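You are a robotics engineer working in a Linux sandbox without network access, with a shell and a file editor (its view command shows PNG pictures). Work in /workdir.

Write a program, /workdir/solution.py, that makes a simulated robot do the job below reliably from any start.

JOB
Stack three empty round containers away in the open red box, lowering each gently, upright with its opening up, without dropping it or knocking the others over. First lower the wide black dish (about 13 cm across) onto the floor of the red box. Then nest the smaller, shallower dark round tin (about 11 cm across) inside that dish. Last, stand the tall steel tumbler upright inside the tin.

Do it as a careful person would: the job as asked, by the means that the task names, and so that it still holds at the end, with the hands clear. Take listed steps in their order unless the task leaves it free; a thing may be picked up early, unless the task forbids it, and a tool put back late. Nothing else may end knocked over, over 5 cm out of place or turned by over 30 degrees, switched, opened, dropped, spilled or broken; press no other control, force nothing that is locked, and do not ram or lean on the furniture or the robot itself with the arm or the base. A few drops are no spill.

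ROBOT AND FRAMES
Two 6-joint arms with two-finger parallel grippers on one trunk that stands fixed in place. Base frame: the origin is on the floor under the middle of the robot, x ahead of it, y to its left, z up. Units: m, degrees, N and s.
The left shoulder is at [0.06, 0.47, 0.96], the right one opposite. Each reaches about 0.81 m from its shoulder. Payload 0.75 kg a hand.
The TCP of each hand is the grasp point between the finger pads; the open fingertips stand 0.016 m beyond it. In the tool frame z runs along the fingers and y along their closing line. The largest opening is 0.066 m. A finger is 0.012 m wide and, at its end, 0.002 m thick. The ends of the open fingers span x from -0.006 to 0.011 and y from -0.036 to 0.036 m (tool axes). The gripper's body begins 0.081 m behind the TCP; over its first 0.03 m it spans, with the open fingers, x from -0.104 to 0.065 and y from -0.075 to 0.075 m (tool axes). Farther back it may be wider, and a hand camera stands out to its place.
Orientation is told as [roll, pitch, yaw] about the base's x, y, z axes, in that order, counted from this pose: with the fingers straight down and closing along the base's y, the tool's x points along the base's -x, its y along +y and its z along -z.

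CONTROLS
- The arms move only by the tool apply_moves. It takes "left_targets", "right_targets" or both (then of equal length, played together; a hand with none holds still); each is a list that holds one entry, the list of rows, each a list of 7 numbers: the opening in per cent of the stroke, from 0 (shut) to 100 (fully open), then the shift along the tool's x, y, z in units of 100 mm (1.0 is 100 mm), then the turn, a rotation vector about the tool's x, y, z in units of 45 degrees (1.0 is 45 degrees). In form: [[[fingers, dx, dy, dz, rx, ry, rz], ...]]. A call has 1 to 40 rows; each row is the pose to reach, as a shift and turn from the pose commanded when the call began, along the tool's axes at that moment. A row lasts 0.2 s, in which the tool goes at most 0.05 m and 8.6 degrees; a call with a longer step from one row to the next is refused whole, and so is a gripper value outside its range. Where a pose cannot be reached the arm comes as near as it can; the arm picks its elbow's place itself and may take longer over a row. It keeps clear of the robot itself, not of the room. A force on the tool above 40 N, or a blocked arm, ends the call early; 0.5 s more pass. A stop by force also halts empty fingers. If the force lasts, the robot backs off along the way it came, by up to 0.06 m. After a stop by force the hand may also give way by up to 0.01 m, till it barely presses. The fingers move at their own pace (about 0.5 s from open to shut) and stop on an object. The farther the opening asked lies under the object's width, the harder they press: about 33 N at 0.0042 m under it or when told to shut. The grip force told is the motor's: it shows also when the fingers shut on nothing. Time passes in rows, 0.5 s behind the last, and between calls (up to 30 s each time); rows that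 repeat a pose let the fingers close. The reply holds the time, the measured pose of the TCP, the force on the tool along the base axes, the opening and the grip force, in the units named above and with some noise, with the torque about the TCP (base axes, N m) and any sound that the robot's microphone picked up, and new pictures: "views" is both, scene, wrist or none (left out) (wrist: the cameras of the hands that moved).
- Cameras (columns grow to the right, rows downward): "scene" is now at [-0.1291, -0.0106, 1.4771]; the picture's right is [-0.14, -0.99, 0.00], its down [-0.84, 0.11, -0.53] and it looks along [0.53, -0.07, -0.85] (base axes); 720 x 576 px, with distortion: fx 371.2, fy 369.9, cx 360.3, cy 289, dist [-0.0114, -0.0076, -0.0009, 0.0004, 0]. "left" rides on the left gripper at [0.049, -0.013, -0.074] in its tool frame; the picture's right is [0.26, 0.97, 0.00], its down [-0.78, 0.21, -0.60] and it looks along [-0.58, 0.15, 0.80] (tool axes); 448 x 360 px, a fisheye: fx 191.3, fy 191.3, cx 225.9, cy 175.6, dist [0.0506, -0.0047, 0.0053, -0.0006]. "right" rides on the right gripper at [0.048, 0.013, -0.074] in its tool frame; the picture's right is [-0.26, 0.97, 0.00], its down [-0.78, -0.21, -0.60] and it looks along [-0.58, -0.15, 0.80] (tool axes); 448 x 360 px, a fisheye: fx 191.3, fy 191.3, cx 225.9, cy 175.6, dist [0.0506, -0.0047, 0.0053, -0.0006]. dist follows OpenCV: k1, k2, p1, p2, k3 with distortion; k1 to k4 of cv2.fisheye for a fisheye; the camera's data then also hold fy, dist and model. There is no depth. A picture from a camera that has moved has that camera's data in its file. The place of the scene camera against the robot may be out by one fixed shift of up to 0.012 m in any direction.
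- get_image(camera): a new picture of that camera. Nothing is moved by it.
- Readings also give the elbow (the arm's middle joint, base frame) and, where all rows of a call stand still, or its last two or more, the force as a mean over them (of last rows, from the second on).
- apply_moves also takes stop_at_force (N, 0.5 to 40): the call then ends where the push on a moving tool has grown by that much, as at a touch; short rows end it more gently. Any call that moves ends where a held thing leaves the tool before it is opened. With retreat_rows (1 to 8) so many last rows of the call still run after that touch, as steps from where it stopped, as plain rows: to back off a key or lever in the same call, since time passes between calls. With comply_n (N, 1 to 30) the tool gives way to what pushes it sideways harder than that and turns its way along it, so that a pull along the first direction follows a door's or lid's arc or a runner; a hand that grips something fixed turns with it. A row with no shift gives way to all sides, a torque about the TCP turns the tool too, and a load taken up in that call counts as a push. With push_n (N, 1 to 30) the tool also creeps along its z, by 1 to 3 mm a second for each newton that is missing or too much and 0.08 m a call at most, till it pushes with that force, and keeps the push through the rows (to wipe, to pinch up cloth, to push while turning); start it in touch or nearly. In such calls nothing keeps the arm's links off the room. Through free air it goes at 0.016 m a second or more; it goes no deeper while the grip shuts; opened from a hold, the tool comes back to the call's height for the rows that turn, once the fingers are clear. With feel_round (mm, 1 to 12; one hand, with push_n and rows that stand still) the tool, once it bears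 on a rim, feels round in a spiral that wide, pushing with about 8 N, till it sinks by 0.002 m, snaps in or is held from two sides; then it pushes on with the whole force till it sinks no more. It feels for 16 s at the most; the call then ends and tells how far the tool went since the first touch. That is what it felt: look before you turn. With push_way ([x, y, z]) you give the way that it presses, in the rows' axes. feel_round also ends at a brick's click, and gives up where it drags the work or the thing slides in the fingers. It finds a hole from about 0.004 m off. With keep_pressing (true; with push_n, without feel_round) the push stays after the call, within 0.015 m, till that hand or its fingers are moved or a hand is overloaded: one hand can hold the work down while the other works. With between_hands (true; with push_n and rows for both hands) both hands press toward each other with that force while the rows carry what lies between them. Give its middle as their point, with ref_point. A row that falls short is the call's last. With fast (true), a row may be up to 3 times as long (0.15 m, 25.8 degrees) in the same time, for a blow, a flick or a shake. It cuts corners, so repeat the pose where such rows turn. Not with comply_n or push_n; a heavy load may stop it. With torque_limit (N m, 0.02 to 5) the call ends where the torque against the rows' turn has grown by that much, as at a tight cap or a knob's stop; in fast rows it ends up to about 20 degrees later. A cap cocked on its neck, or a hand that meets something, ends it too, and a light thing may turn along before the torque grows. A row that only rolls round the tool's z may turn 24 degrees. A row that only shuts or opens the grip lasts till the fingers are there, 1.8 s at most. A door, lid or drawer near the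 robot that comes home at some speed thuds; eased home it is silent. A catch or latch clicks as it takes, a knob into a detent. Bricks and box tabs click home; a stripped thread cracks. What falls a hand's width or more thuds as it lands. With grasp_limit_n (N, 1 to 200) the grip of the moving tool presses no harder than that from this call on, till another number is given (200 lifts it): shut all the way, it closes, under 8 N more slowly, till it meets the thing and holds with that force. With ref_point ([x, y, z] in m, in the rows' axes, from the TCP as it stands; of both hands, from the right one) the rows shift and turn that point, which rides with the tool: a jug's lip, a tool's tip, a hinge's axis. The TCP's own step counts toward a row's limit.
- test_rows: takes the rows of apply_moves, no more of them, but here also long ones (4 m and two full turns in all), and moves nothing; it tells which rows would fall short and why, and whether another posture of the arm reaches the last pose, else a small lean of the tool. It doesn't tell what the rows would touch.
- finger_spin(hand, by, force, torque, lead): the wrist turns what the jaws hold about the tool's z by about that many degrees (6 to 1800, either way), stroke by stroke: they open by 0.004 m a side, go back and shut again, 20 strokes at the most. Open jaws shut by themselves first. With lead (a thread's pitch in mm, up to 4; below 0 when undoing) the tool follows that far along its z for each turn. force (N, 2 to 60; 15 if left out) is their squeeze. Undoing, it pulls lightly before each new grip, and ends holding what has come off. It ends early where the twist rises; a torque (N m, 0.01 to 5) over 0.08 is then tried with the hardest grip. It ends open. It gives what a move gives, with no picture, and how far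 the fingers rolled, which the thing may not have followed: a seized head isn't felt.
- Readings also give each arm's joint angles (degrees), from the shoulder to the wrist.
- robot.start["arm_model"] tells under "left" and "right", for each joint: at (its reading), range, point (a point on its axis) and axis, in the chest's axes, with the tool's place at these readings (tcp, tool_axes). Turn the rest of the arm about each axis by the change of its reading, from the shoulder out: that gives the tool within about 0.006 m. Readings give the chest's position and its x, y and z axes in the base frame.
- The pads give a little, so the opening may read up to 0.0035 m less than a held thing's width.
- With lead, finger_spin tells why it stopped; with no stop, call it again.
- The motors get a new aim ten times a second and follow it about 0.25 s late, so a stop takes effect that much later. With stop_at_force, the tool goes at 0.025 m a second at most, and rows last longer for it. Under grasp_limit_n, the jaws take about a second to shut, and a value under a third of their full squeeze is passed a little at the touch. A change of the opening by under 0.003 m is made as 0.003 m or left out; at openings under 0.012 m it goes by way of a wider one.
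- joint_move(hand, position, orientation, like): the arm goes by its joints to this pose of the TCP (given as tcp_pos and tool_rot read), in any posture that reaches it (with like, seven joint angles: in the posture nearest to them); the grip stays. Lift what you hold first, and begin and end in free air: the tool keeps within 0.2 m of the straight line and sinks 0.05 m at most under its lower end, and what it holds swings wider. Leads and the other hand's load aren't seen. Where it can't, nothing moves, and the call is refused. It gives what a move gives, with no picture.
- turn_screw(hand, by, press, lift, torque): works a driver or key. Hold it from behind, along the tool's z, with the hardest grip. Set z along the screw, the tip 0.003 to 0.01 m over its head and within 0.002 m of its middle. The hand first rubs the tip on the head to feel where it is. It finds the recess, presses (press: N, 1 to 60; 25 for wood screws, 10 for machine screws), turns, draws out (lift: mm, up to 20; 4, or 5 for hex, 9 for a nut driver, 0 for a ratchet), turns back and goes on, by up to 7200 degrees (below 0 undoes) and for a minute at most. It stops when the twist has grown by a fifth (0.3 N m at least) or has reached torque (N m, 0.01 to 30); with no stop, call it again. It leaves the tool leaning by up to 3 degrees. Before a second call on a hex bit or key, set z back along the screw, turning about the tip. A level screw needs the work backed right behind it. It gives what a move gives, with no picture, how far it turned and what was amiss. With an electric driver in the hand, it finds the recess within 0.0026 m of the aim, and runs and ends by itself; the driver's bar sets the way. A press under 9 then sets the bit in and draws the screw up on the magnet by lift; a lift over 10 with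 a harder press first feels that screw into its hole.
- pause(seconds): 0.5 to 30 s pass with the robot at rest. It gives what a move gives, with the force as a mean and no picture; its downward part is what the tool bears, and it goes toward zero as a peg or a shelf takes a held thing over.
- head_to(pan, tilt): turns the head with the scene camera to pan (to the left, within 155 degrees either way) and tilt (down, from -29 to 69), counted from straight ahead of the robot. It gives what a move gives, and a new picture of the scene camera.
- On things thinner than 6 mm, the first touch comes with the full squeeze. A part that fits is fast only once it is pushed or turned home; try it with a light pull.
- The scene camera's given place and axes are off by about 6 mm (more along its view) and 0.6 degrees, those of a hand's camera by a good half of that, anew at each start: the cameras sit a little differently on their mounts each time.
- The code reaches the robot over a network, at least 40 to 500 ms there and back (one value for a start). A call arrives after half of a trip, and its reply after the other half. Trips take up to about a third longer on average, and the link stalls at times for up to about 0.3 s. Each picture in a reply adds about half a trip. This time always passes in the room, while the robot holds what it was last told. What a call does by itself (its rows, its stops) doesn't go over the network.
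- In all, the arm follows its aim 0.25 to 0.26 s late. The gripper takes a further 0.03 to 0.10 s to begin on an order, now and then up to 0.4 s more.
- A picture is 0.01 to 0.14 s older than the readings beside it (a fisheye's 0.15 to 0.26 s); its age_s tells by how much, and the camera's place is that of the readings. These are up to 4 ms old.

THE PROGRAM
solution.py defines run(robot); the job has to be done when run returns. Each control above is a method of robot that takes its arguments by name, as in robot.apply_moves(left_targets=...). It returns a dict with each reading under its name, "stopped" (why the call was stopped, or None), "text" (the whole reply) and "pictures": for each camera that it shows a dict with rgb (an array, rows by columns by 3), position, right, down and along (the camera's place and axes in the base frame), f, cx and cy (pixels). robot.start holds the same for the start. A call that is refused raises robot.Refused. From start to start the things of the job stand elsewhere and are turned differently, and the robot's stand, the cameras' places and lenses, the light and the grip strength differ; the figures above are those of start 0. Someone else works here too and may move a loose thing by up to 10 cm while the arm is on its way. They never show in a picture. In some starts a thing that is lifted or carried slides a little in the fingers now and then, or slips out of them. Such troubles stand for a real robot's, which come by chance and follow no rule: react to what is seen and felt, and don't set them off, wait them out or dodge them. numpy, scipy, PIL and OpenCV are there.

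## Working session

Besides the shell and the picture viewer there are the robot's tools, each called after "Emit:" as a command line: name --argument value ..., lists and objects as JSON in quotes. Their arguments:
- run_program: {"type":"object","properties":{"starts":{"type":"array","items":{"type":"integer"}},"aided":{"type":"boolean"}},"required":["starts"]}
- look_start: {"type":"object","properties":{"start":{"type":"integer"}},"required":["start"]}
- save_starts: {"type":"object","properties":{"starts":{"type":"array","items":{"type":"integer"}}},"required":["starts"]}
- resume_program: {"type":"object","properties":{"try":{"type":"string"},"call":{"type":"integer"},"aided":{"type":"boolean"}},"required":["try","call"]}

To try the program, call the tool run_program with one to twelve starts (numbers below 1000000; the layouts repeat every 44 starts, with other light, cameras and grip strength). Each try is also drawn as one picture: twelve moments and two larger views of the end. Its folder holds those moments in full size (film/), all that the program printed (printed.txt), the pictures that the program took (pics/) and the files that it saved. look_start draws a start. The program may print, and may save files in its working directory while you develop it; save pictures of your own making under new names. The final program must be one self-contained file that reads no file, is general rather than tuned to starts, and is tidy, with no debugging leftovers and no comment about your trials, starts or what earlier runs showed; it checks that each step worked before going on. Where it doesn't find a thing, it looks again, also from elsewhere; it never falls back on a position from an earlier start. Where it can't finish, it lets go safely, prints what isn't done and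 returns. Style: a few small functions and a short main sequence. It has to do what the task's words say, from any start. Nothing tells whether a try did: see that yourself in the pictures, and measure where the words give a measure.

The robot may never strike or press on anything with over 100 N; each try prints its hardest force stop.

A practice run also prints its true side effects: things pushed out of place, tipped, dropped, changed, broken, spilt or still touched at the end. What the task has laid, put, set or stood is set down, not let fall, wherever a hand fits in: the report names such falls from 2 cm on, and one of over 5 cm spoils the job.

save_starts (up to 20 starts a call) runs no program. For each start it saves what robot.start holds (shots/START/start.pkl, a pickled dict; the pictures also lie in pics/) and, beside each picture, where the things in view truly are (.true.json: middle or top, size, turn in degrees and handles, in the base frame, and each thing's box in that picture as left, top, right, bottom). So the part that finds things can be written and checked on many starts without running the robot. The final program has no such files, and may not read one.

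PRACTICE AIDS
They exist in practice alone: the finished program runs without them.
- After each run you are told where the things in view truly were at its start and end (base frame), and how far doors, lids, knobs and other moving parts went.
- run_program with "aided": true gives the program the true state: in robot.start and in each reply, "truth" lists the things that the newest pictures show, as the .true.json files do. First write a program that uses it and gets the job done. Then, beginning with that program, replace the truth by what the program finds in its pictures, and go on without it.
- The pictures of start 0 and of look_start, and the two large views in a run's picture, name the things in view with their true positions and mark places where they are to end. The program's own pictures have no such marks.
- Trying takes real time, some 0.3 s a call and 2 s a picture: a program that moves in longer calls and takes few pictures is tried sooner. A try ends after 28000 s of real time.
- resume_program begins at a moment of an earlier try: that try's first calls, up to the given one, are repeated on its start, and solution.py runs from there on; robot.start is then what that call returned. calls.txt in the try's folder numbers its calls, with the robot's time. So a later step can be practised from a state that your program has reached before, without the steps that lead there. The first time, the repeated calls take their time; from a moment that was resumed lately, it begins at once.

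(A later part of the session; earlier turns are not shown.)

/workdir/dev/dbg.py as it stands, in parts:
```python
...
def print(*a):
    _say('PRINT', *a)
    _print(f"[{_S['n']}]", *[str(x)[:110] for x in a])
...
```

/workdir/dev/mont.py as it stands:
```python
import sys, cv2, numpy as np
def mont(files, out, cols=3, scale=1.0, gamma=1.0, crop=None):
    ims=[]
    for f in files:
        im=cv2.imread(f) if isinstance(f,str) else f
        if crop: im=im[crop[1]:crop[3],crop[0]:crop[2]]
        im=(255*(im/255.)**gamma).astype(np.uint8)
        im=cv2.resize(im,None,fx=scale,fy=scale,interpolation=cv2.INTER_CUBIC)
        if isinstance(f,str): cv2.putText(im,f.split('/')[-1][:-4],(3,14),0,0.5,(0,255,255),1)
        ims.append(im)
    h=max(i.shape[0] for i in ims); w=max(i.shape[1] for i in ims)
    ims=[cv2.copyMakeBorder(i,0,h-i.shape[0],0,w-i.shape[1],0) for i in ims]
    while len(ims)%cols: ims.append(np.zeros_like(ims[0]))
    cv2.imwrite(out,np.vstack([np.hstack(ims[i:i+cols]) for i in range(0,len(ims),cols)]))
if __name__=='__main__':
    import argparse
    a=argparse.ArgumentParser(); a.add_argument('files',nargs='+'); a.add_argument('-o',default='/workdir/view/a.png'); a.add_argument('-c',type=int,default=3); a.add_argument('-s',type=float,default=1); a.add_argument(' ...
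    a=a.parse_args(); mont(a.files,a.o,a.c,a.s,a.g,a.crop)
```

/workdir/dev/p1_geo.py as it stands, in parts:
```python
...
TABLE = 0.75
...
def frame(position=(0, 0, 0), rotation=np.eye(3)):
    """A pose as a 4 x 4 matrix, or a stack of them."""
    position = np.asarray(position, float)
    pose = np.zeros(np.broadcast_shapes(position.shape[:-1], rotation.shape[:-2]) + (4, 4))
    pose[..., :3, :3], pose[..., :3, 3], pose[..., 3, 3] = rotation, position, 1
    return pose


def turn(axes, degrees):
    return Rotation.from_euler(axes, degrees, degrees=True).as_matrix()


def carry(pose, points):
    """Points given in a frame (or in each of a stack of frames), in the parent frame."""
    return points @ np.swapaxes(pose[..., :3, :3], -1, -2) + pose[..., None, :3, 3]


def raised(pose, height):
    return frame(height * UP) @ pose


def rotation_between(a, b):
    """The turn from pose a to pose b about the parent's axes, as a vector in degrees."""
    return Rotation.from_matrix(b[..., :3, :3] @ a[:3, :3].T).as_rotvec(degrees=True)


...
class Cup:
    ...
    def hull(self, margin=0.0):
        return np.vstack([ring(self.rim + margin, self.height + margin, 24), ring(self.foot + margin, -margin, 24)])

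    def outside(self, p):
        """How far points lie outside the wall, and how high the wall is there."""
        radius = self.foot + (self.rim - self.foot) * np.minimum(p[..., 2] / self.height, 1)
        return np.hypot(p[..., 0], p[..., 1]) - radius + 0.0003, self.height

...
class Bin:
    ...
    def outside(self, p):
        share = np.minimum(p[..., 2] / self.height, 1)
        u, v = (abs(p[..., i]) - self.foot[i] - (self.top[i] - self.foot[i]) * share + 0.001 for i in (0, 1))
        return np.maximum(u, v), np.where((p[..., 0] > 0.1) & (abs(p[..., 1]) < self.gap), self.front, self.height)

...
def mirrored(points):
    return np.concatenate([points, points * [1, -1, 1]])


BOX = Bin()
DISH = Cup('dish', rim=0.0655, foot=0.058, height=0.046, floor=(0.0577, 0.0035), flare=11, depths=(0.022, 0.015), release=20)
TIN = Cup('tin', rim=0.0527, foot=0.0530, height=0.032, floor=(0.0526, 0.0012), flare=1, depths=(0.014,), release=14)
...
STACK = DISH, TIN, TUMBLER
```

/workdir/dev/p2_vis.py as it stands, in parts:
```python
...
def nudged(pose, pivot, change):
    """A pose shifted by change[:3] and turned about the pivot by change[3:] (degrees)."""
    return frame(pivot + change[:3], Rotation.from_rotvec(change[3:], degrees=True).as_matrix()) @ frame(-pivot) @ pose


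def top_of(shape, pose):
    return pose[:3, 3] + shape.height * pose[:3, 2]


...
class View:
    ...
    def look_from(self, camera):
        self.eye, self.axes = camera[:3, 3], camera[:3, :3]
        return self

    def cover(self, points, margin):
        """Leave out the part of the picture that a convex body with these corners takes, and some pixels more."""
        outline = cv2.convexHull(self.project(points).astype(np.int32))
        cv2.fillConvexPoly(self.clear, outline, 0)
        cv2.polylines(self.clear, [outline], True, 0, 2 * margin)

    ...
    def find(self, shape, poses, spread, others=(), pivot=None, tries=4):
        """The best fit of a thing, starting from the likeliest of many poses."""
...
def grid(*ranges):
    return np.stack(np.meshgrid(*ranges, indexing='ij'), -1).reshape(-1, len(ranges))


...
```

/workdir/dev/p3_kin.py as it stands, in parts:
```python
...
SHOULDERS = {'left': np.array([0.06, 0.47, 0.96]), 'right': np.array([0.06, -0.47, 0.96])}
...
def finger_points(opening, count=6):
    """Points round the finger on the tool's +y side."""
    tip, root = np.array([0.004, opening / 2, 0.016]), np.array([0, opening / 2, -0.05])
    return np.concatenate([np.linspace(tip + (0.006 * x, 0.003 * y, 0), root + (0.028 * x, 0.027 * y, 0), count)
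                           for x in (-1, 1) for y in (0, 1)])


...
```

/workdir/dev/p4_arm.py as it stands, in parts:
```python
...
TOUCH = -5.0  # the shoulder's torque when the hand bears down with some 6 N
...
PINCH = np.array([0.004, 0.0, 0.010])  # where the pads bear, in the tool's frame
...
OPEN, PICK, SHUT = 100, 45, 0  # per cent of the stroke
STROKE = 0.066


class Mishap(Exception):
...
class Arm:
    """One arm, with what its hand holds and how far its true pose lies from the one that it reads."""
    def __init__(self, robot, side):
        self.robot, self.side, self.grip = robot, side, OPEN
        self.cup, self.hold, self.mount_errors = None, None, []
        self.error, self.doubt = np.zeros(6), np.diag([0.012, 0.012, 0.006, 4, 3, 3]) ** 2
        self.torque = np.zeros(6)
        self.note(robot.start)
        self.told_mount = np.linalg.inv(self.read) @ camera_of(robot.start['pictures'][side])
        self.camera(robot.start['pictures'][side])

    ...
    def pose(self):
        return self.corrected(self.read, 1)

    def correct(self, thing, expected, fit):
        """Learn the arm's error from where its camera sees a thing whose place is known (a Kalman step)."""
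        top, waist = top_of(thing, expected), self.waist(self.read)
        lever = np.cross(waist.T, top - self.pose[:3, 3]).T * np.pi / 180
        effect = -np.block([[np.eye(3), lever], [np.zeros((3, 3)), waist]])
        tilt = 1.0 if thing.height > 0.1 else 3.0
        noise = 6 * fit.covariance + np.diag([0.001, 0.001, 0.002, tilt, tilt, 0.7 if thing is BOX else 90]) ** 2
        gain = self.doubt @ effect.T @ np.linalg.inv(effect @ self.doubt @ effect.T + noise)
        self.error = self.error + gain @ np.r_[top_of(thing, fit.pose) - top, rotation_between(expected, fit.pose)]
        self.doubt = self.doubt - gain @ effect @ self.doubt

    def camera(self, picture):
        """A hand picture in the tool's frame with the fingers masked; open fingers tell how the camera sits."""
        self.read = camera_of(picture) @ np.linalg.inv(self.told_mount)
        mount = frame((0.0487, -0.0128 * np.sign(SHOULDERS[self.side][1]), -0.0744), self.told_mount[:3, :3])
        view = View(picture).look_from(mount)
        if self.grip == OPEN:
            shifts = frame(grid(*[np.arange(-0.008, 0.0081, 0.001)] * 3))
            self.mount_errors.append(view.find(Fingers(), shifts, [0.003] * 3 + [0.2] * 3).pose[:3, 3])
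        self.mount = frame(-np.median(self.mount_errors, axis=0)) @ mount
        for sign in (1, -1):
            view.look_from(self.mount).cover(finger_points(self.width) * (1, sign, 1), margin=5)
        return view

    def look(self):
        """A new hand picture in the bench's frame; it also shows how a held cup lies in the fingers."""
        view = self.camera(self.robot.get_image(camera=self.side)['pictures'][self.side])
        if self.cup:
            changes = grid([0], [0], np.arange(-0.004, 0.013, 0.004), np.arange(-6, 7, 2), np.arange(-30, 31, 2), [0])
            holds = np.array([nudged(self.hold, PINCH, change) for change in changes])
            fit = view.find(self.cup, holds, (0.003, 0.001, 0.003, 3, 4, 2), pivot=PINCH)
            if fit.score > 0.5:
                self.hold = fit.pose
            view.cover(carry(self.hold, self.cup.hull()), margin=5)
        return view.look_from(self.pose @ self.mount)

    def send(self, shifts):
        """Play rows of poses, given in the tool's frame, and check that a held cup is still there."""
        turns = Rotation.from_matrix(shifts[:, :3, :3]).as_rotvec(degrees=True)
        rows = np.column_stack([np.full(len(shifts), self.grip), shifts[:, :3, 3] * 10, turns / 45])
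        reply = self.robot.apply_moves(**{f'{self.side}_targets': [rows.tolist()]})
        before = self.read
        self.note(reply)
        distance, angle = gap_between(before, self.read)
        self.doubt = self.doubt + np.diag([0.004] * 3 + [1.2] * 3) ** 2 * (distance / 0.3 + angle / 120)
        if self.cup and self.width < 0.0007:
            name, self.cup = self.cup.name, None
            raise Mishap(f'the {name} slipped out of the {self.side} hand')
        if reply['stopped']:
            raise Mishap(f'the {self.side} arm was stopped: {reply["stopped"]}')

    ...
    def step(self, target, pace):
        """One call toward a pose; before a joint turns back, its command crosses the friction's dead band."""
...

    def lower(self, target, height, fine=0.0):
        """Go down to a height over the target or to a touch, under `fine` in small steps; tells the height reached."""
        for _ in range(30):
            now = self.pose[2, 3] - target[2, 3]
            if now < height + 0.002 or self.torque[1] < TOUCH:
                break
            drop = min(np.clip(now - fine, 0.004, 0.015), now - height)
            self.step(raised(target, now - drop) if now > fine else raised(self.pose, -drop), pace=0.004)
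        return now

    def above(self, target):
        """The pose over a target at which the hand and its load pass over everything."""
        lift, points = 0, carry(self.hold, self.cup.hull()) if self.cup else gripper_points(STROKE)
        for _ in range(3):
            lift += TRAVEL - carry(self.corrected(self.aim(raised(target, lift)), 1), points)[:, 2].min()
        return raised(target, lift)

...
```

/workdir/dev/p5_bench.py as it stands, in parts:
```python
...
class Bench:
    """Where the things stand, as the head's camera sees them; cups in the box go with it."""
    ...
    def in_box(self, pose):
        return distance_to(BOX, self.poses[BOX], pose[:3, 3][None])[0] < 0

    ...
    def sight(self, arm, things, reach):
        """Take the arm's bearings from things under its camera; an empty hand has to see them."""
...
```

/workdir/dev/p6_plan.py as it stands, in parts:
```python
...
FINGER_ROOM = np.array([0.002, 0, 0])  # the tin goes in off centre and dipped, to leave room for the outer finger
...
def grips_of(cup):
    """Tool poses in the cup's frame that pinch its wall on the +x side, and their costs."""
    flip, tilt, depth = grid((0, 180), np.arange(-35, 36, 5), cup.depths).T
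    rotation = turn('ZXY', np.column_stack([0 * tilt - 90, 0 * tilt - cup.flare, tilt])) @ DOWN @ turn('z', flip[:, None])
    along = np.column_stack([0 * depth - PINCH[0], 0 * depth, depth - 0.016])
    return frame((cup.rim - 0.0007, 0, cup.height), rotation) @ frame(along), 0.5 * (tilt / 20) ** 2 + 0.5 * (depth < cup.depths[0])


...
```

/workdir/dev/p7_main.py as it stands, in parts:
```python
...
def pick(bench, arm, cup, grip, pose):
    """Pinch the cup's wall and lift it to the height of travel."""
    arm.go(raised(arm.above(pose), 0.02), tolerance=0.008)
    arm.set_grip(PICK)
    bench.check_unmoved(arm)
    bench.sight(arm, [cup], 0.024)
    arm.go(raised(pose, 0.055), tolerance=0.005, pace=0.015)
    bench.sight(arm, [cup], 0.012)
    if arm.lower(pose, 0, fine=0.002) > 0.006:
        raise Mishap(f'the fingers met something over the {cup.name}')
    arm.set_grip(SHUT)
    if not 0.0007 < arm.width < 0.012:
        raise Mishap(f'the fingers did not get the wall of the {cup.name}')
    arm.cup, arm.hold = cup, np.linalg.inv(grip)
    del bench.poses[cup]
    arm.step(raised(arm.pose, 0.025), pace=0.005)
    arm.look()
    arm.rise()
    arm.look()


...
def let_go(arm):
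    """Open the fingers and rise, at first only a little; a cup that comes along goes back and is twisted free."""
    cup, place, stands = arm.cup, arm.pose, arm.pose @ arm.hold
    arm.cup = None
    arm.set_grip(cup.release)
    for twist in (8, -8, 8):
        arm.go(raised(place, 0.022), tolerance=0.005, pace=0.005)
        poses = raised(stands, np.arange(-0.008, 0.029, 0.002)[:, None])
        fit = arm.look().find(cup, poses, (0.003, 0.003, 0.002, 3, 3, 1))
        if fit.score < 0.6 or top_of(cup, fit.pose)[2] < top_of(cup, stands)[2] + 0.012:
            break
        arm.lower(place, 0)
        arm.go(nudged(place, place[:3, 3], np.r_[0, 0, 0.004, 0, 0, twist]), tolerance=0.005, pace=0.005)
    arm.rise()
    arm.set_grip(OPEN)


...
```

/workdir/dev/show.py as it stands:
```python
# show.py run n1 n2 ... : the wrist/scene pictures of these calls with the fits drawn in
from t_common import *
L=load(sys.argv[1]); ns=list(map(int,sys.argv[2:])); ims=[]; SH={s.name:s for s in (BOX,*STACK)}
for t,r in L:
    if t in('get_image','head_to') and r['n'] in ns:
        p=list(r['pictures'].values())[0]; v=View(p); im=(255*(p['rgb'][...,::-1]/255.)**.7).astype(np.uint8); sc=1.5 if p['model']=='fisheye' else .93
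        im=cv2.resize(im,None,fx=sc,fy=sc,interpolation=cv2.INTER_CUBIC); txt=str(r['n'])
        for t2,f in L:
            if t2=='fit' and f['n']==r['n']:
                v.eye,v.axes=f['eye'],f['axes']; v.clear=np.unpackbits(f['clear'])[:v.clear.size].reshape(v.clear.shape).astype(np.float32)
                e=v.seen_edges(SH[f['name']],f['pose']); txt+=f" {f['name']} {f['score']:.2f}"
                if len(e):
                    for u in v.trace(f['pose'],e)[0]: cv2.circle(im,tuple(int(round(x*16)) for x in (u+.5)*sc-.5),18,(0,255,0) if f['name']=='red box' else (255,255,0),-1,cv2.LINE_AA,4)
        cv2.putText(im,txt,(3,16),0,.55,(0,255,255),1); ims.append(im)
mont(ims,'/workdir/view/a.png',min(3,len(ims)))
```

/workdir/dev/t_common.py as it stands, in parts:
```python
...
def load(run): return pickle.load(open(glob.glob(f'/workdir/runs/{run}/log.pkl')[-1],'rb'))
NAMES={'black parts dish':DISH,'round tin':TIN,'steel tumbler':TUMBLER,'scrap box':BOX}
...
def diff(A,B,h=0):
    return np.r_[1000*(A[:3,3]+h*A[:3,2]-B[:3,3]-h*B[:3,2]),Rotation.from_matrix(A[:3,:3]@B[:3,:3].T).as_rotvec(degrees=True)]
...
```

```bash
cd /workdir/dev; python - <<'E'
s=open('p4_arm.py').read()
old=s[s.index("    def look(self):"):s.index("    def send(")]
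new='''    def follow_cup(self, view):
        """Note how the cup lies in the fingers: as it was gripped, unless the picture clearly shows that it has slid."""
        def sought(shifts, turns, spread):
            holds = np.array([nudged(self.gripped, PINCH, change) for change in grid(*shifts, *turns, [0])])
            return view.find(self.cup, holds, spread, pivot=PINCH)

        near = (-0.004, -0.002, 0, 0.002, 0.004)
        fit = sought((near, [0], near), ([0], [0]), HOLD_SPREAD)
        if fit.score < HOLD_OK:
            slid = sought(([0], [0], np.arange(-0.004, 0.013, 0.004)), (np.arange(-6, 7, 2), np.arange(-30, 31, 2)), HOLD_SPREAD)
            if slid.score > max(fit.score + 0.2, 0.6):
                fit, self.gripped = slid, slid.pose
        self.hold = fit.pose if fit.score > 0.4 else self.hold

    def look(self):
        """A new hand picture in the bench's frame, with the fingers and what they hold left out."""
        view = self.camera(self.robot.get_image(camera=self.side)['pictures'][self.side])
        if self.cup:
            self.follow_cup(view)
            view.cover(carry(self.hold, self.cup.hull()), margin=5)
        return view.look_from(self.pose @ self.mount)

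'''
s=s.replace(old,new).replace("STROKE = 0.066\n","STROKE = 0.066\nHOLD_SPREAD, HOLD_OK = (0.002, 0.001, 0.002, 1, 1, 1), 0.55\n")
s=s.replace("self.cup, self.hold, self.mount_errors = None, None, []","self.cup, self.gripped, self.hold, self.mount_errors = None, None, None, []")
old=s[s.index("    def lower("):s.index("    def above(")]
new='''    def lower(self, target, height, fine=0.0):
        """Go down to a height over the target or to a touch, under `fine` in small plain steps; tells the height reached."""
        for _ in range(30):
            now = self.pose[2, 3] - target[2, 3]
            if now < height + 0.002 or self.torque[1] < TOUCH:
                break
            if now > fine + 0.002:
                self.step(raised(target, max(now - 0.015, fine, height)), pace=0.004)
            else:
                self.send(np.linalg.inv(self.read) @ raised(self.read, np.array([[-0.002], [-0.004]])))
        return now

'''
s=s.replace(old,new); open('p4_arm.py','w').write(s)
s=open('p7_main.py').read()
s=s.replace("arm.cup, arm.hold = cup, np.linalg.inv(grip)","arm.cup, arm.gripped, arm.hold = cup, np.linalg.inv(grip), np.linalg.inv(grip)").replace("arm.lower(pose, 0, fine=0.002)","arm.lower(pose, 0)")
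s=s.replace("raised(place, 0.022)","raised(place, 0.03)").replace("np.arange(-0.008, 0.029, 0.002)","np.arange(-0.008, 0.037, 0.002)").replace("top_of(cup, fit.pose)[2] < top_of(cup, stands)[2] + 0.012","top_of(cup, fit.pose)[2] < top_of(cup, arm.pose @ arm.hold)[2] - 0.006")
open('p7_main.py','w').write(s)
E
cat > shadow.py <<'E'
# shadow.py 'runs glob' 'setup code' [v] : the present estimator on logged pictures, against the truth
from t_common import *
import os
SH={s.name:s for s in (BOX,*STACK)}; NM={v:k for k,v in NAMES.items()}
exec(sys.argv[2]); verbose=len(sys.argv)>3
rows=[]; tilts={c:[] for c in STACK}; slid=[]; low=[]
for d in sorted(sum((glob.glob(f'/workdir/runs/{a}') for a in sys.argv[1].split()),[])):
    if not os.path.exists(d+'/ev.pkl'): continue
    L=pickle.load(open(d+'/log.pkl','rb')); R={r['n']:r for t,r in L if 'kw' in r}
    class Rb:
        start=L[0][1]
        def get_image(s,**k): return R[s.n]
        apply_moves=get_image
    rb=Rb(); arms={h:Arm(rb,h) for h in SHOULDERS}; b=Bench(rb); b.alarm=lambda t:low.append((d[14:],rb.n,'alarm',t.name)); last=None
    for e in pickle.load(open(d+'/ev.pkl','rb')):
        a=arms[e[1]]
        if e[0]=='cup':
            a.cup=SH.get(e[2]); a.gripped=a.hold=e[3]
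            if last: rows.append(last); last=None
            continue
        if e[2] not in R: break
        rb.n,a.grip=e[2:4]; g0=a.gripped
        try:
            if e[0]=='send': a.send(np.eye(4)[None]); continue
            elif e[0]=='look': a.look() if a.cup or a.grip==OPEN else None
            else: b.poses={SH[k]:p for k,p in e[6].items()}; b.stacked=[c for c in STACK if c in b.poses and b.in_box(b.poses[c])]; b.sight(a,[SH[k] for k in e[4]],e[5])
        except Mishap as m: low.append((d[14:],rb.n,str(m)[-14:]))
        if a.cup:
            if a.gripped is not g0: slid.append((d[14:],rb.n))
            T={NAMES[t['name']]:t for t in R[rb.n]['truth'] if t['name'] in NAMES}
            if a.cup in T:
                est=a.pose@a.hold; te=np.degrees(np.arccos(est[2,2])); tilts[a.cup].append(te-T[a.cup]['tilt'])
                if e[0]=='sight' and BOX in T and b.in_box(frame([*est[:2,3],.76])):
                    err=1000*(np.array(T[a.cup]['centre'])-[*T[BOX]['centre'][:2],TABLE]-carry(est,np.array([[0,0,a.cup.height/2]]))[0]+b.poses[BOX][:3,3])@b.poses[BOX][:3,:3]
                    last=(d[14:],rb.n,a.cup,*err,te,T[a.cup]['tilt'])
print(sys.argv[2][:100])
for c in STACK:
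    A=np.array([r[3:] for r in rows if r[2] is c]); t=np.array(tilts[c])
    print(f' {c.name:8}{len(A)} rms',np.sqrt((A[:,:3]**2).mean(0)),'mean',A[:,:3].mean(0),'max',abs(A[:,:3]).max(0),'tilt rms %.1f max %.1f'%(np.sqrt((t**2).mean()),abs(t).max()))
print(' slid',slid,'low',low)
if verbose:
    for r in rows: print(r[0],r[1],r[2].name,np.array(r[3:]))
E
export OMP_NUM_THREADS=1; time (python shadow.py '01[34]*' 'HOLD_SPREAD=(.002,.001,.002,1,1,1)' v > /tmp/a.txt & python shadow.py '01[34]*' 'HOLD_SPREAD=(.002,.001,.002,.3,.3,1)' > /tmp/b.txt; wait); cat /tmp/a.txt /tmp/b.txt
```

```text
HOLD_SPREAD=(.002,.001,.002,1,1,1)
 dish    10 rms [2.1 2.6 2.2] mean [ 1.4 -1.9  0. ] max [4.5 5.2 5.4] tilt rms nan max nan
 tin     8 rms [3.9 2.7 1.3] mean [ 2.  -0.8 -0.8] max [10.   5.9  2.1] tilt rms nan max nan
 tumbler 8 rms [2.3 2.7 4.1] mean [ 0.7 -0.3  2.1] max [2.9 3.9 6.6] tilt rms nan max nan
 slid [] low [('013_start0', 119, 'ee the tumbler'), ('013_start2', 24, 't see the dish'), ('014_start2', 26, 't see the dish')]
013_start0 42 dish [ 0.5 -2.2 -5.4  1.4  3. ]
013_start0 92 tin [ 1.5 -2.8 -1.9 12.1 11. ]
013_start0 211 tumbler [ 2.8 -3.6  6.6  2.7  5. ]
013_start1 59 dish [ 0.7 -2.3  2.1  7.8 11. ]
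013_start1 109 tin [ 1.2  1.7 -2.1  6.1  6. ]
013_start1 195 tumbler [0.7 3.7 4.6 1.  2. ]
013_start2 58 dish [ 2.3 -1.2  2.2  3.7  7. ]
013_start5 58 dish [ 2.1 -5.2 -0.2 16.3 18. ]
014_start12 50 dish [ 4.5  2.1 -0.1 10.1 11. ]
014_start12 93 tin [ 3.6  1.5 -1.   7.3  8. ]
014_start12 151 tumbler [-2.7 -2.6 -6.2  3.   2. ]
014_start19 46 dish [-0.7 -2.6  1.7  7.6 11. ]
014_start19 113 tin [-2.4 -0.9 -1.3 12.9 12. ]
014_start19 169 tumbler [2.5 1.  2.8 1.3 1. ]
014_start2 58 dish [ 1.6 -0.8 -0.1  1.9  2. ]
014_start2 152 tin [1.2 1.6 0.  5.5 4. ]
014_start2 238 tumbler [2.  1.7 1.7 0.7 0. ]
014_start5 45 dish [ 2.8 -2.9  0.   1.7  3. ]
014_start5 144 tin [10.  -5.9  0.9  7.2  5. ]
014_start5 231 tumbler [-2.9 -1.   3.4  0.6  1. ]
014_start6 46 dish [-0.8 -2.7  1.8  6.   9. ]
014_start6 103 tin [ 0.7 -2.5 -0.4  5.6  5. ]
014_start6 189 tumbler [ 1.1 -3.9  0.7  1.4  0. ]
014_start9 43 dish [ 0.3 -0.8 -1.9  3.1  5. ]
014_start9 116 tin [ 0.7  1.2 -0.7  3.7  3. ]
014_start9 255 tumbler [2.5 2.5 3.2 0.5 1. ]
HOLD_SPREAD=(.002,.001,.002,.3,.3,1)
 dish    10 rms [2.1 2.6 2.2] mean [ 1.4 -1.9  0. ] max [4.5 5.2 5.4] tilt rms nan max nan
 tin     8 rms [3.9 2.7 1.3] mean [ 2.  -0.8 -0.8] max [10.   5.9  2.1] tilt rms nan max nan
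 tumbler 8 rms [2.3 2.7 4.1] mean [ 0.7 -0.3  2.1] max [2.9 3.9 6.6] tilt rms nan max nan
 slid [] low [('013_start0', 119, 'ee the tumbler'), ('013_start2', 24, 't see the dish'), ('014_start2', 26, 't see the dish')]/workdir/dev/shadow.py:32: RuntimeWarning: invalid value encountered in arccos
  est=a.pose@a.hold; te=np.degrees(np.arccos(est[2,2])); tilts[a.cup].append(te-T[a.cup]['tilt'])
/workdir/dev/shadow.py:32: RuntimeWarning: invalid value encountered in arccos
  est=a.pose@a.hold; te=np.degrees(np.arccos(est[2,2])); tilts[a.cup].append(te-T[a.cup]['tilt'])

real	0m56.236s
user	1m49.136s
sys	0m1.221s
```

```bash
cd /workdir/dev; sed -i 's/^exec(sys.argv\[2\]); /import t_common; exec(sys.argv[2],vars(t_common)); /; s/np.arccos(est\[2,2\])/np.arccos(min(1,est[2,2]))/' shadow.py
export OMP_NUM_THREADS=1; ( (for v in '.002,.001,.002,1,1,1' '.002,.001,.002,.4,.4,1'; do python shadow.py '01[34]*' "HOLD_SPREAD=($v)"; done) > /tmp/a.txt & (for v in '.001,.0005,.001,1,1,1' '.002,.001,.002,2,1,1'; do python shadow.py '01[34]*' "HOLD_SPREAD=($v)"; done) > /tmp/b.txt; wait); cat /tmp/a.txt /tmp/b.txt | grep -v slid;  sed -n '/^\[114\]/,/CHECK/p' ../runs/014_start5/trace.txt | grep -v ' go \|grip' | cut -c1-230; python show.py 014_start5 135 139 144
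```

```text
HOLD_SPREAD=(.002,.001,.002,1,1,1)
 dish    10 rms [2.1 2.6 2.2] mean [ 1.4 -1.9  0. ] max [4.5 5.2 5.4] tilt rms 2.2 max 4.8
 tin     8 rms [3.9 2.7 1.3] mean [ 2.  -0.8 -0.8] max [10.   5.9  2.1] tilt rms 0.9 max 2.2
 tumbler 8 rms [2.3 2.7 4.1] mean [ 0.7 -0.3  2.1] max [2.9 3.9 6.6] tilt rms 2.1 max 6.6
HOLD_SPREAD=(.002,.001,.002,.4,.4,1)
 dish    10 rms [2.  2.3 2.4] mean [ 1.3 -1.6 -0.5] max [4.7 4.4 5.4] tilt rms 2.4 max 4.9
 tin     8 rms [3.9 5.3 1.3] mean [ 1.9  0.7 -0.8] max [10.  13.1  2. ] tilt rms 1.2 max 2.6
 tumbler 8 rms [2.3 2.8 4.1] mean [ 0.9 -0.3  1.9] max [3.1 3.9 6.6] tilt rms 2.1 max 6.5
HOLD_SPREAD=(.001,.0005,.001,1,1,1)
 dish    10 rms [2.1 2.5 1.5] mean [ 1.5 -1.4  0.2] max [4.5 5.  2.8] tilt rms 2.2 max 4.8
 tin     8 rms [4.  5.5 1.1] mean [ 2.   0.7 -0.6] max [10.4 13.3  1.5] tilt rms 1.1 max 2.4
 tumbler 9 rms [3.1 2.9 4.5] mean [ 0.9 -0.6  1.6] max [5.5 4.1 7. ] tilt rms 2.1 max 6.8
HOLD_SPREAD=(.002,.001,.002,2,1,1)
 dish    10 rms [2.  2.4 2.2] mean [ 1.4 -1.6 -0.6] max [4.6 4.9 4.5] tilt rms 2.1 max 4.8
 tin     8 rms [3.9 2.7 1. ] mean [ 2.  -0.8 -0.5] max [9.9 5.9 1.7] tilt rms 0.8 max 2.1
 tumbler 8 rms [2.3 2.7 4.1] mean [ 0.8 -0.3  2.3] max [3.2 3.9 6.9] tilt rms 2.1 max 6.7
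[114] SURVEY red box [ 426.6 -138.4] off [  4.6 -10.4] tin [364.2  15.6] off [ 3.2 -8.4] tumbler [389.1 176.8] off [ 6.1 -6.2] dish [ 433.8 -140.4] off [  5.8 -10.4] yaw -2.41 edge 0.30
[114] PICK right tin [314.4  31.3 784.0] tooltilt 1.00 stretch 568.78 cl -97.53 q [ 63.0  66.0  44.0  -1.0  70.0 -13.0] cpu 0.08
[119]   sight r tin 0.97 125 seen [-1.4  6.4  3.0  1.8 -4.0 -0.0] err [ 2.4 -2.8 -5.4 -2.8 -0.3  5.1]
[122]   sight r tin 0.83 104 seen [-1.2  1.7 -1.8  0.2 -2.2  0.0] err [ 4.1 -4.7 -3.7 -2.1 -0.3  5.0]
[126]  lower to 0.00 got 0.34 calls 4 off [-1.5 -2.2] w 30.00 tau -2.98
[129]   hold 0.84 change [ 1.7 -0.2  0.1  2.5  1.3  0.4] held true-est (box axes) [-0.6 -3.5  0.9] tilt true 1 est 2.32 w 1.90
[131]   hold 0.85 change [-0.1  0.5 -1.2 -1.3 -2.0  0.2] held true-est (box axes) [-0.2 -2.3 -0.3] tilt true 1 est 1.07 w 1.90
[131] PLACE BOX [ 7.4 -1.6  7.5] right tin [ 479.1 -150.4  791.1] tooltilt 5.23 stretch 515.25 cl 11.67 q [ 39.0  55.0  64.0  -4.0  57.0 136.0] dip 5.00
[135]   hold 0.88 change [ 0.2  0.4 -1.4  0.3  0.1  0.1] held true-est (box axes) [-0.9 -3.4  1.2] tilt true 6 est 4.72 w 1.90
[135]   sight r red box 0.94 58 seen [0.2 0.5 0.9 1.2 0.1 1.1] err [ 3.7 -5.5 -4.5 -2.7 -0.0  3.9] held true-est (box axes) [-0.7 -3.1  2.3] tilt true 6 est 4.98 w 1.90
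[135]   sight r dish 0.90 42 seen [-1.3  1.5 -3.3 -1.2  1.3  0.0] err [ 3.7 -5.6 -3.9 -3.0 -0.2  4.0] held true-est (box axes) [-0.8 -3.0  1.9] tilt true 6 est 5.31 w 1.90
[138]  lower to 115.00 got 114.80 calls 3 off [-0.1 -0.4] w 1.90 tau -1.77 held true-est (box axes) [ 0.1 -3.0  1.4] tilt true 6 est 5.04 w 1.90
[139]   hold 0.92 change [-0.0  0.3 -0.3 -0.5 -0.4  0.0] held true-est (box axes) [-0.9 -4.1  1.0] tilt true 6 est 5.59 w 1.90
[139]   sight r red box 0.95 43 seen [ 1.6 -0.0  0.2 -0.1  0.4 -0.3] err [ 3.1 -5.4 -4.0 -3.0 -0.2  4.1] held true-est (box axes) [-0.3 -4.2  1.2] tilt true 6 est 5.67 w 1.90
[139]   sight r dish 0.86 41 seen [-1.5  2.1  4.5 -1.0  0.9 -0.0] err [ 3.6 -5.4 -4.2 -3.2 -0.1  4.1] held true-est (box axes) [-0.8 -4.0  1.5] tilt true 6 est 5.75 w 1.90
[143]  lower to 65.00 got 63.03 calls 4 off [ 0.1 -1.5] w 1.90 tau -1.83 held true-est (box axes) [-0.1 -4.0  2.4] tilt true 5 est 5.26 w 1.90
[144]   hold 0.90 change [ 0.1  0.1  0.0 -0.1  0.2  0.0] held true-est (box axes) [-1.0 -4.1  1.6] tilt true 5 est 5.39 w 1.90
[144]   sight r dish 0.68 44 seen [15.6 -5.8 -3.5 -0.0  1.3 -0.0] err [-7.5 -3.7 -1.7 -3.9 -1.5  3.9] held true-est (box axes) [ 9.6 -5.7  0.3] tilt true 5 est 6.94 w 1.90
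[152]  lower to 3.71 got 5.23 calls 8 off [-1.3  0.2] w 1.90 tau -4.27 held true-est (box axes) [10.5 -3.7  1.4] tilt true 2 est 4.41 w 1.90
[157] LEFT tin 0.83 -0.22
[158]   sight r red box 0.98 61 seen [-6.1 -1.4 -0.3  0.6 -0.1 -0.2] err [-4.2 -3.0 -1.1 -4.1 -2.1  3.8]
[158] CHECK tin True 0.95 117 top in box [15.9 -0.8 11.0] tilt 0.25 true [17.1 -2.3  8.0] 0
```

View /workdir/view/a.png

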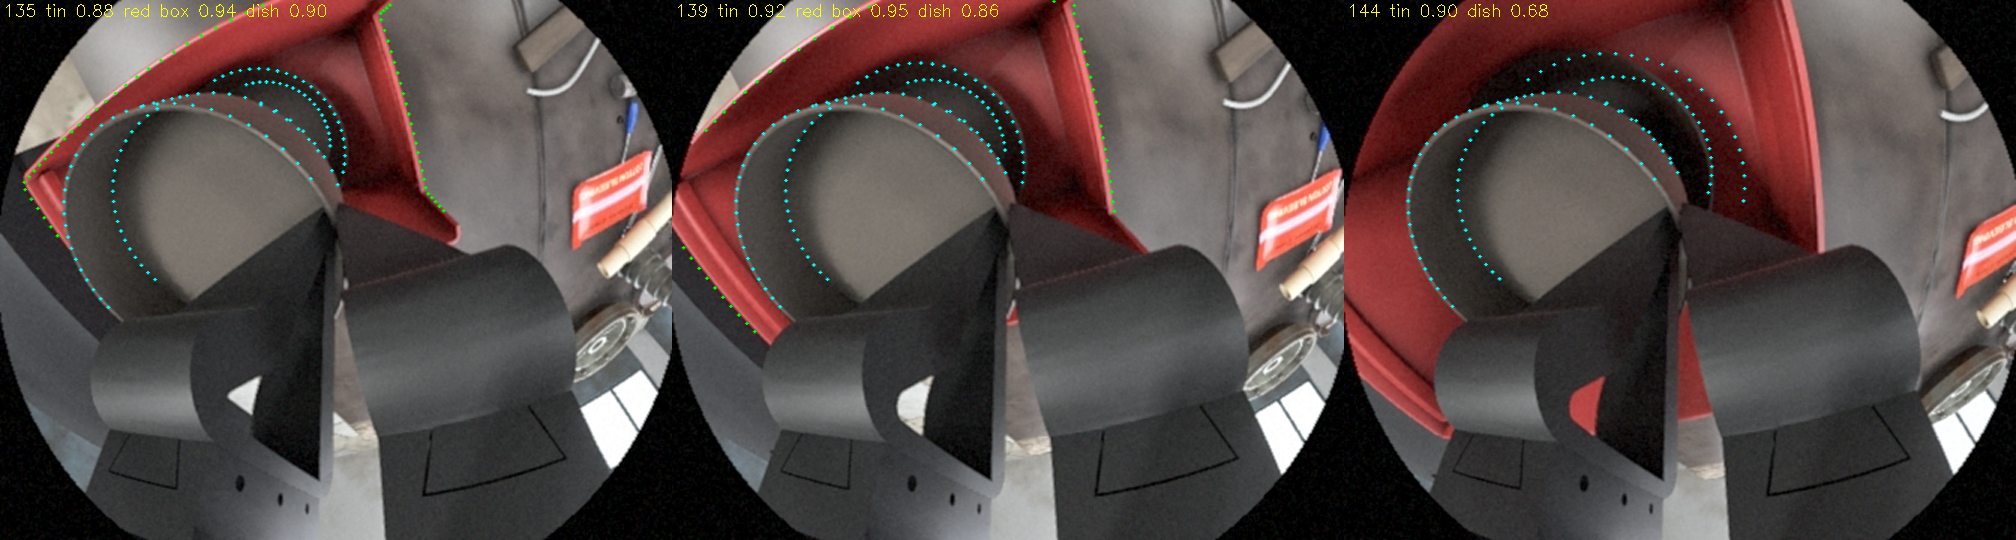

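```bash
cd /workdir/dev; python - <<'E'
s=open('p4_arm.py').read()
old=s[s.index("        gain = self.doubt @ effect.T"):s.index("    def camera(")]
new='''        trust = np.linalg.inv(effect @ self.doubt @ effect.T + noise)
        surprise = np.r_[top_of(thing, fit.pose) - top, rotation_between(expected, fit.pose)]
        if not self.cup or surprise @ trust @ surprise < GATE:
            gain = self.doubt @ effect.T @ trust
            self.error, self.doubt = self.error + gain @ surprise, self.doubt - gain @ effect @ self.doubt

'''
s=s.replace(old,new).replace("HOLD_SPREAD, HOLD_OK = (0.002, 0.001, 0.002, 1, 1, 1), 0.55","HOLD_SPREAD, HOLD_OK, GATE = (0.002, 0.001, 0.002, 2, 1, 1), 0.55, 20"); open('p4_arm.py','w').write(s)
E
cat > v1.py <<'E'
_s=Bench.sight
def skip(which):
    def sight(b,a,things,reach):
        if a.cup and which(things): things=[t for t in things if t is BOX] if which is nodish else []
        return _s(b,a,things,reach)
    Bench.sight=sight
third=lambda things: BOX not in things
nodish=lambda things: True
_c=Arm.correct; CH=[]
def correct(a,thing,exp,fit):
    e=a.error; _c(a,thing,exp,fit)
    if a.error is e: print('gated',thing.name,diff(fit.pose,exp,thing.height))
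Arm.correct=correct
E
export OMP_NUM_THREADS=1; ( (for v in 'pass' 'skip(third)'; do python shadow.py '01[34]*' "exec(open('v1.py').read());$v"; done) > /tmp/a.txt & (for v in 'skip(nodish)' 'skip(third);GATE=999'; do python shadow.py '01[34]*' "exec(open('v1.py').read());$v"; done) > /tmp/b.txt; wait); cat /tmp/a.txt /tmp/b.txt | grep -v slid
```

```text
gated dish [15.6 -5.8 -3.5 -0.   1.3 -0. ]
exec(open('v1.py').read());pass
 dish    10 rms [2.  2.4 2.2] mean [ 1.4 -1.6 -0.6] max [4.6 4.9 4.5] tilt rms 2.1 max 4.8
 tin     8 rms [1.8 2.3 1.2] mean [ 0.7 -0.6 -0.3] max [3.7 4.3 2.2] tilt rms 0.8 max 2.1
 tumbler 8 rms [2.4 2.7 4.2] mean [ 0.7 -0.3  2.3] max [3.2 3.9 6.9] tilt rms 2.1 max 6.7
exec(open('v1.py').read());skip(third)
 dish    10 rms [2.  2.4 2.2] mean [ 1.4 -1.6 -0.6] max [4.6 4.9 4.5] tilt rms 2.1 max 4.8
 tin     8 rms [2.9 3.  1.4] mean [ 1.3 -0.1 -0.7] max [7.  6.2 2.2] tilt rms 0.8 max 2.1
 tumbler 8 rms [2.5 3.1 3.5] mean [ 0.4 -0.4  1.5] max [4.  5.4 6. ] tilt rms 2.1 max 6.7
exec(open('v1.py').read());skip(nodish)
 dish    10 rms [2.  2.4 2.2] mean [ 1.4 -1.6 -0.6] max [4.6 4.9 4.5] tilt rms 2.1 max 4.8
 tin     8 rms [1.7 2.1 1.3] mean [-0.1 -0.6 -0.5] max [3.8 4.5 2.3] tilt rms 0.8 max 2.5
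 tumbler 8 rms [2.4 2.6 2.6] mean [-0.  -0.3  0.1] max [4.1 4.2 5.2] tilt rms 2.0 max 6.7
exec(open('v1.py').read());skip(third);GATE=999
 dish    10 rms [2.  2.4 2.2] mean [ 1.4 -1.6 -0.6] max [4.6 4.9 4.5] tilt rms 2.1 max 4.8
 tin     8 rms [2.9 3.  1.4] mean [ 1.3 -0.1 -0.7] max [7.  6.2 2.2] tilt rms 0.8 max 2.1
 tumbler 8 rms [2.5 3.1 3.5] mean [ 0.4 -0.4  1.5] max [4.  5.4 6. ] tilt rms 2.1 max 6.7
```

```bash
cd /workdir/dev; cat > t27.py <<'E'
from t_common import *
for depth in (.014,.018,.021):
  TIN.depths=(depth,); G=grips_of(TIN)[0]
  for gi,tl in ((7,0),(10,15),(13,30)):
    row=f'depth {depth} tilt {tl}:'
    for dip in (0,5,8):
        pivot=np.array([TIN.foot,0,0]); pose=frame((0,0,DISH.floor[1]))@frame(pivot-FINGER_ROOM,turn('y',-dip))@frame(-pivot)@G[gi]
        P=carry(pose,mirrored(finger_points(.0025,45)))
        row+=f'  dip {dip} tipz {1000*P[:,2].min():.0f} '+str([int(1000*(DISH.height-P[DISH.outside(P)[0]>th,2]).max()) for th in(-.005,-.002,0,.001)])
    print(row)
P=carry(frame(pivot-FINGER_ROOM,turn('y',-8))@frame(-pivot),np.array([[TIN.foot,0,0],[-TIN.foot,0,0]])); print(P*1000)
E
python t27.py; grep -h "lower to [-0-9.]* got" ../runs/014*/trace.txt | awk '$4!="115.00" && $4!="65.00" && $4!="0.00" && $4!="-15.00"{print $4,$6}' | xargs
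```

```text
depth 0.014 tilt 0:  dip 0 tipz 21 [17, 6, 0, -2]  dip 5 tipz 21 [4, -6, -10, -13]  dip 8 tipz 21 [-3, -12, -19, -22]
depth 0.014 tilt 15:  dip 0 tipz 20 [19, 11, 6, 5]  dip 5 tipz 20 [12, 2, -2, -3]  dip 8 tipz 20 [5, -3, -7, -8]
depth 0.014 tilt 30:  dip 0 tipz 20 [20, 14, 11, 10]  dip 5 tipz 20 [16, 9, 6, 5]  dip 8 tipz 20 [12, 6, 3, 2]
depth 0.018 tilt 0:  dip 0 tipz 17 [22, 12, 6, 1]  dip 5 tipz 17 [13, 0, -5, -8]  dip 8 tipz 17 [3, -7, -13, -16]
depth 0.018 tilt 15:  dip 0 tipz 16 [24, 16, 11, 8]  dip 5 tipz 16 [17, 8, 2, 0]  dip 8 tipz 16 [11, 2, -3, -4]
depth 0.018 tilt 30:  dip 0 tipz 17 [25, 19, 15, 14]  dip 5 tipz 16 [20, 14, 10, 9]  dip 8 tipz 16 [17, 10, 7, 5]
depth 0.021 tilt 0:  dip 0 tipz 14 [27, 16, 10, 6]  dip 5 tipz 14 [20, 5, -2, -5]  dip 8 tipz 14 [11, -4, -9, -12]
depth 0.021 tilt 15:  dip 0 tipz 14 [28, 19, 14, 13]  dip 5 tipz 13 [22, 12, 6, 4]  dip 8 tipz 13 [17, 6, 0, -1]
depth 0.021 tilt 30:  dip 0 tipz 14 [28, 21, 18, 16]  dip 5 tipz 14 [24, 16, 13, 11]  dip 8 tipz 14 [20, 14, 10, 9]
[[ 51.    0.    0. ]
 [-54.    0.  -14.8]]
-13.49 -2.68 -11.76 1.50 17.22 17.18 3.71 5.23 11.24 11.09 13.08 22.37 16.57 16.77
```

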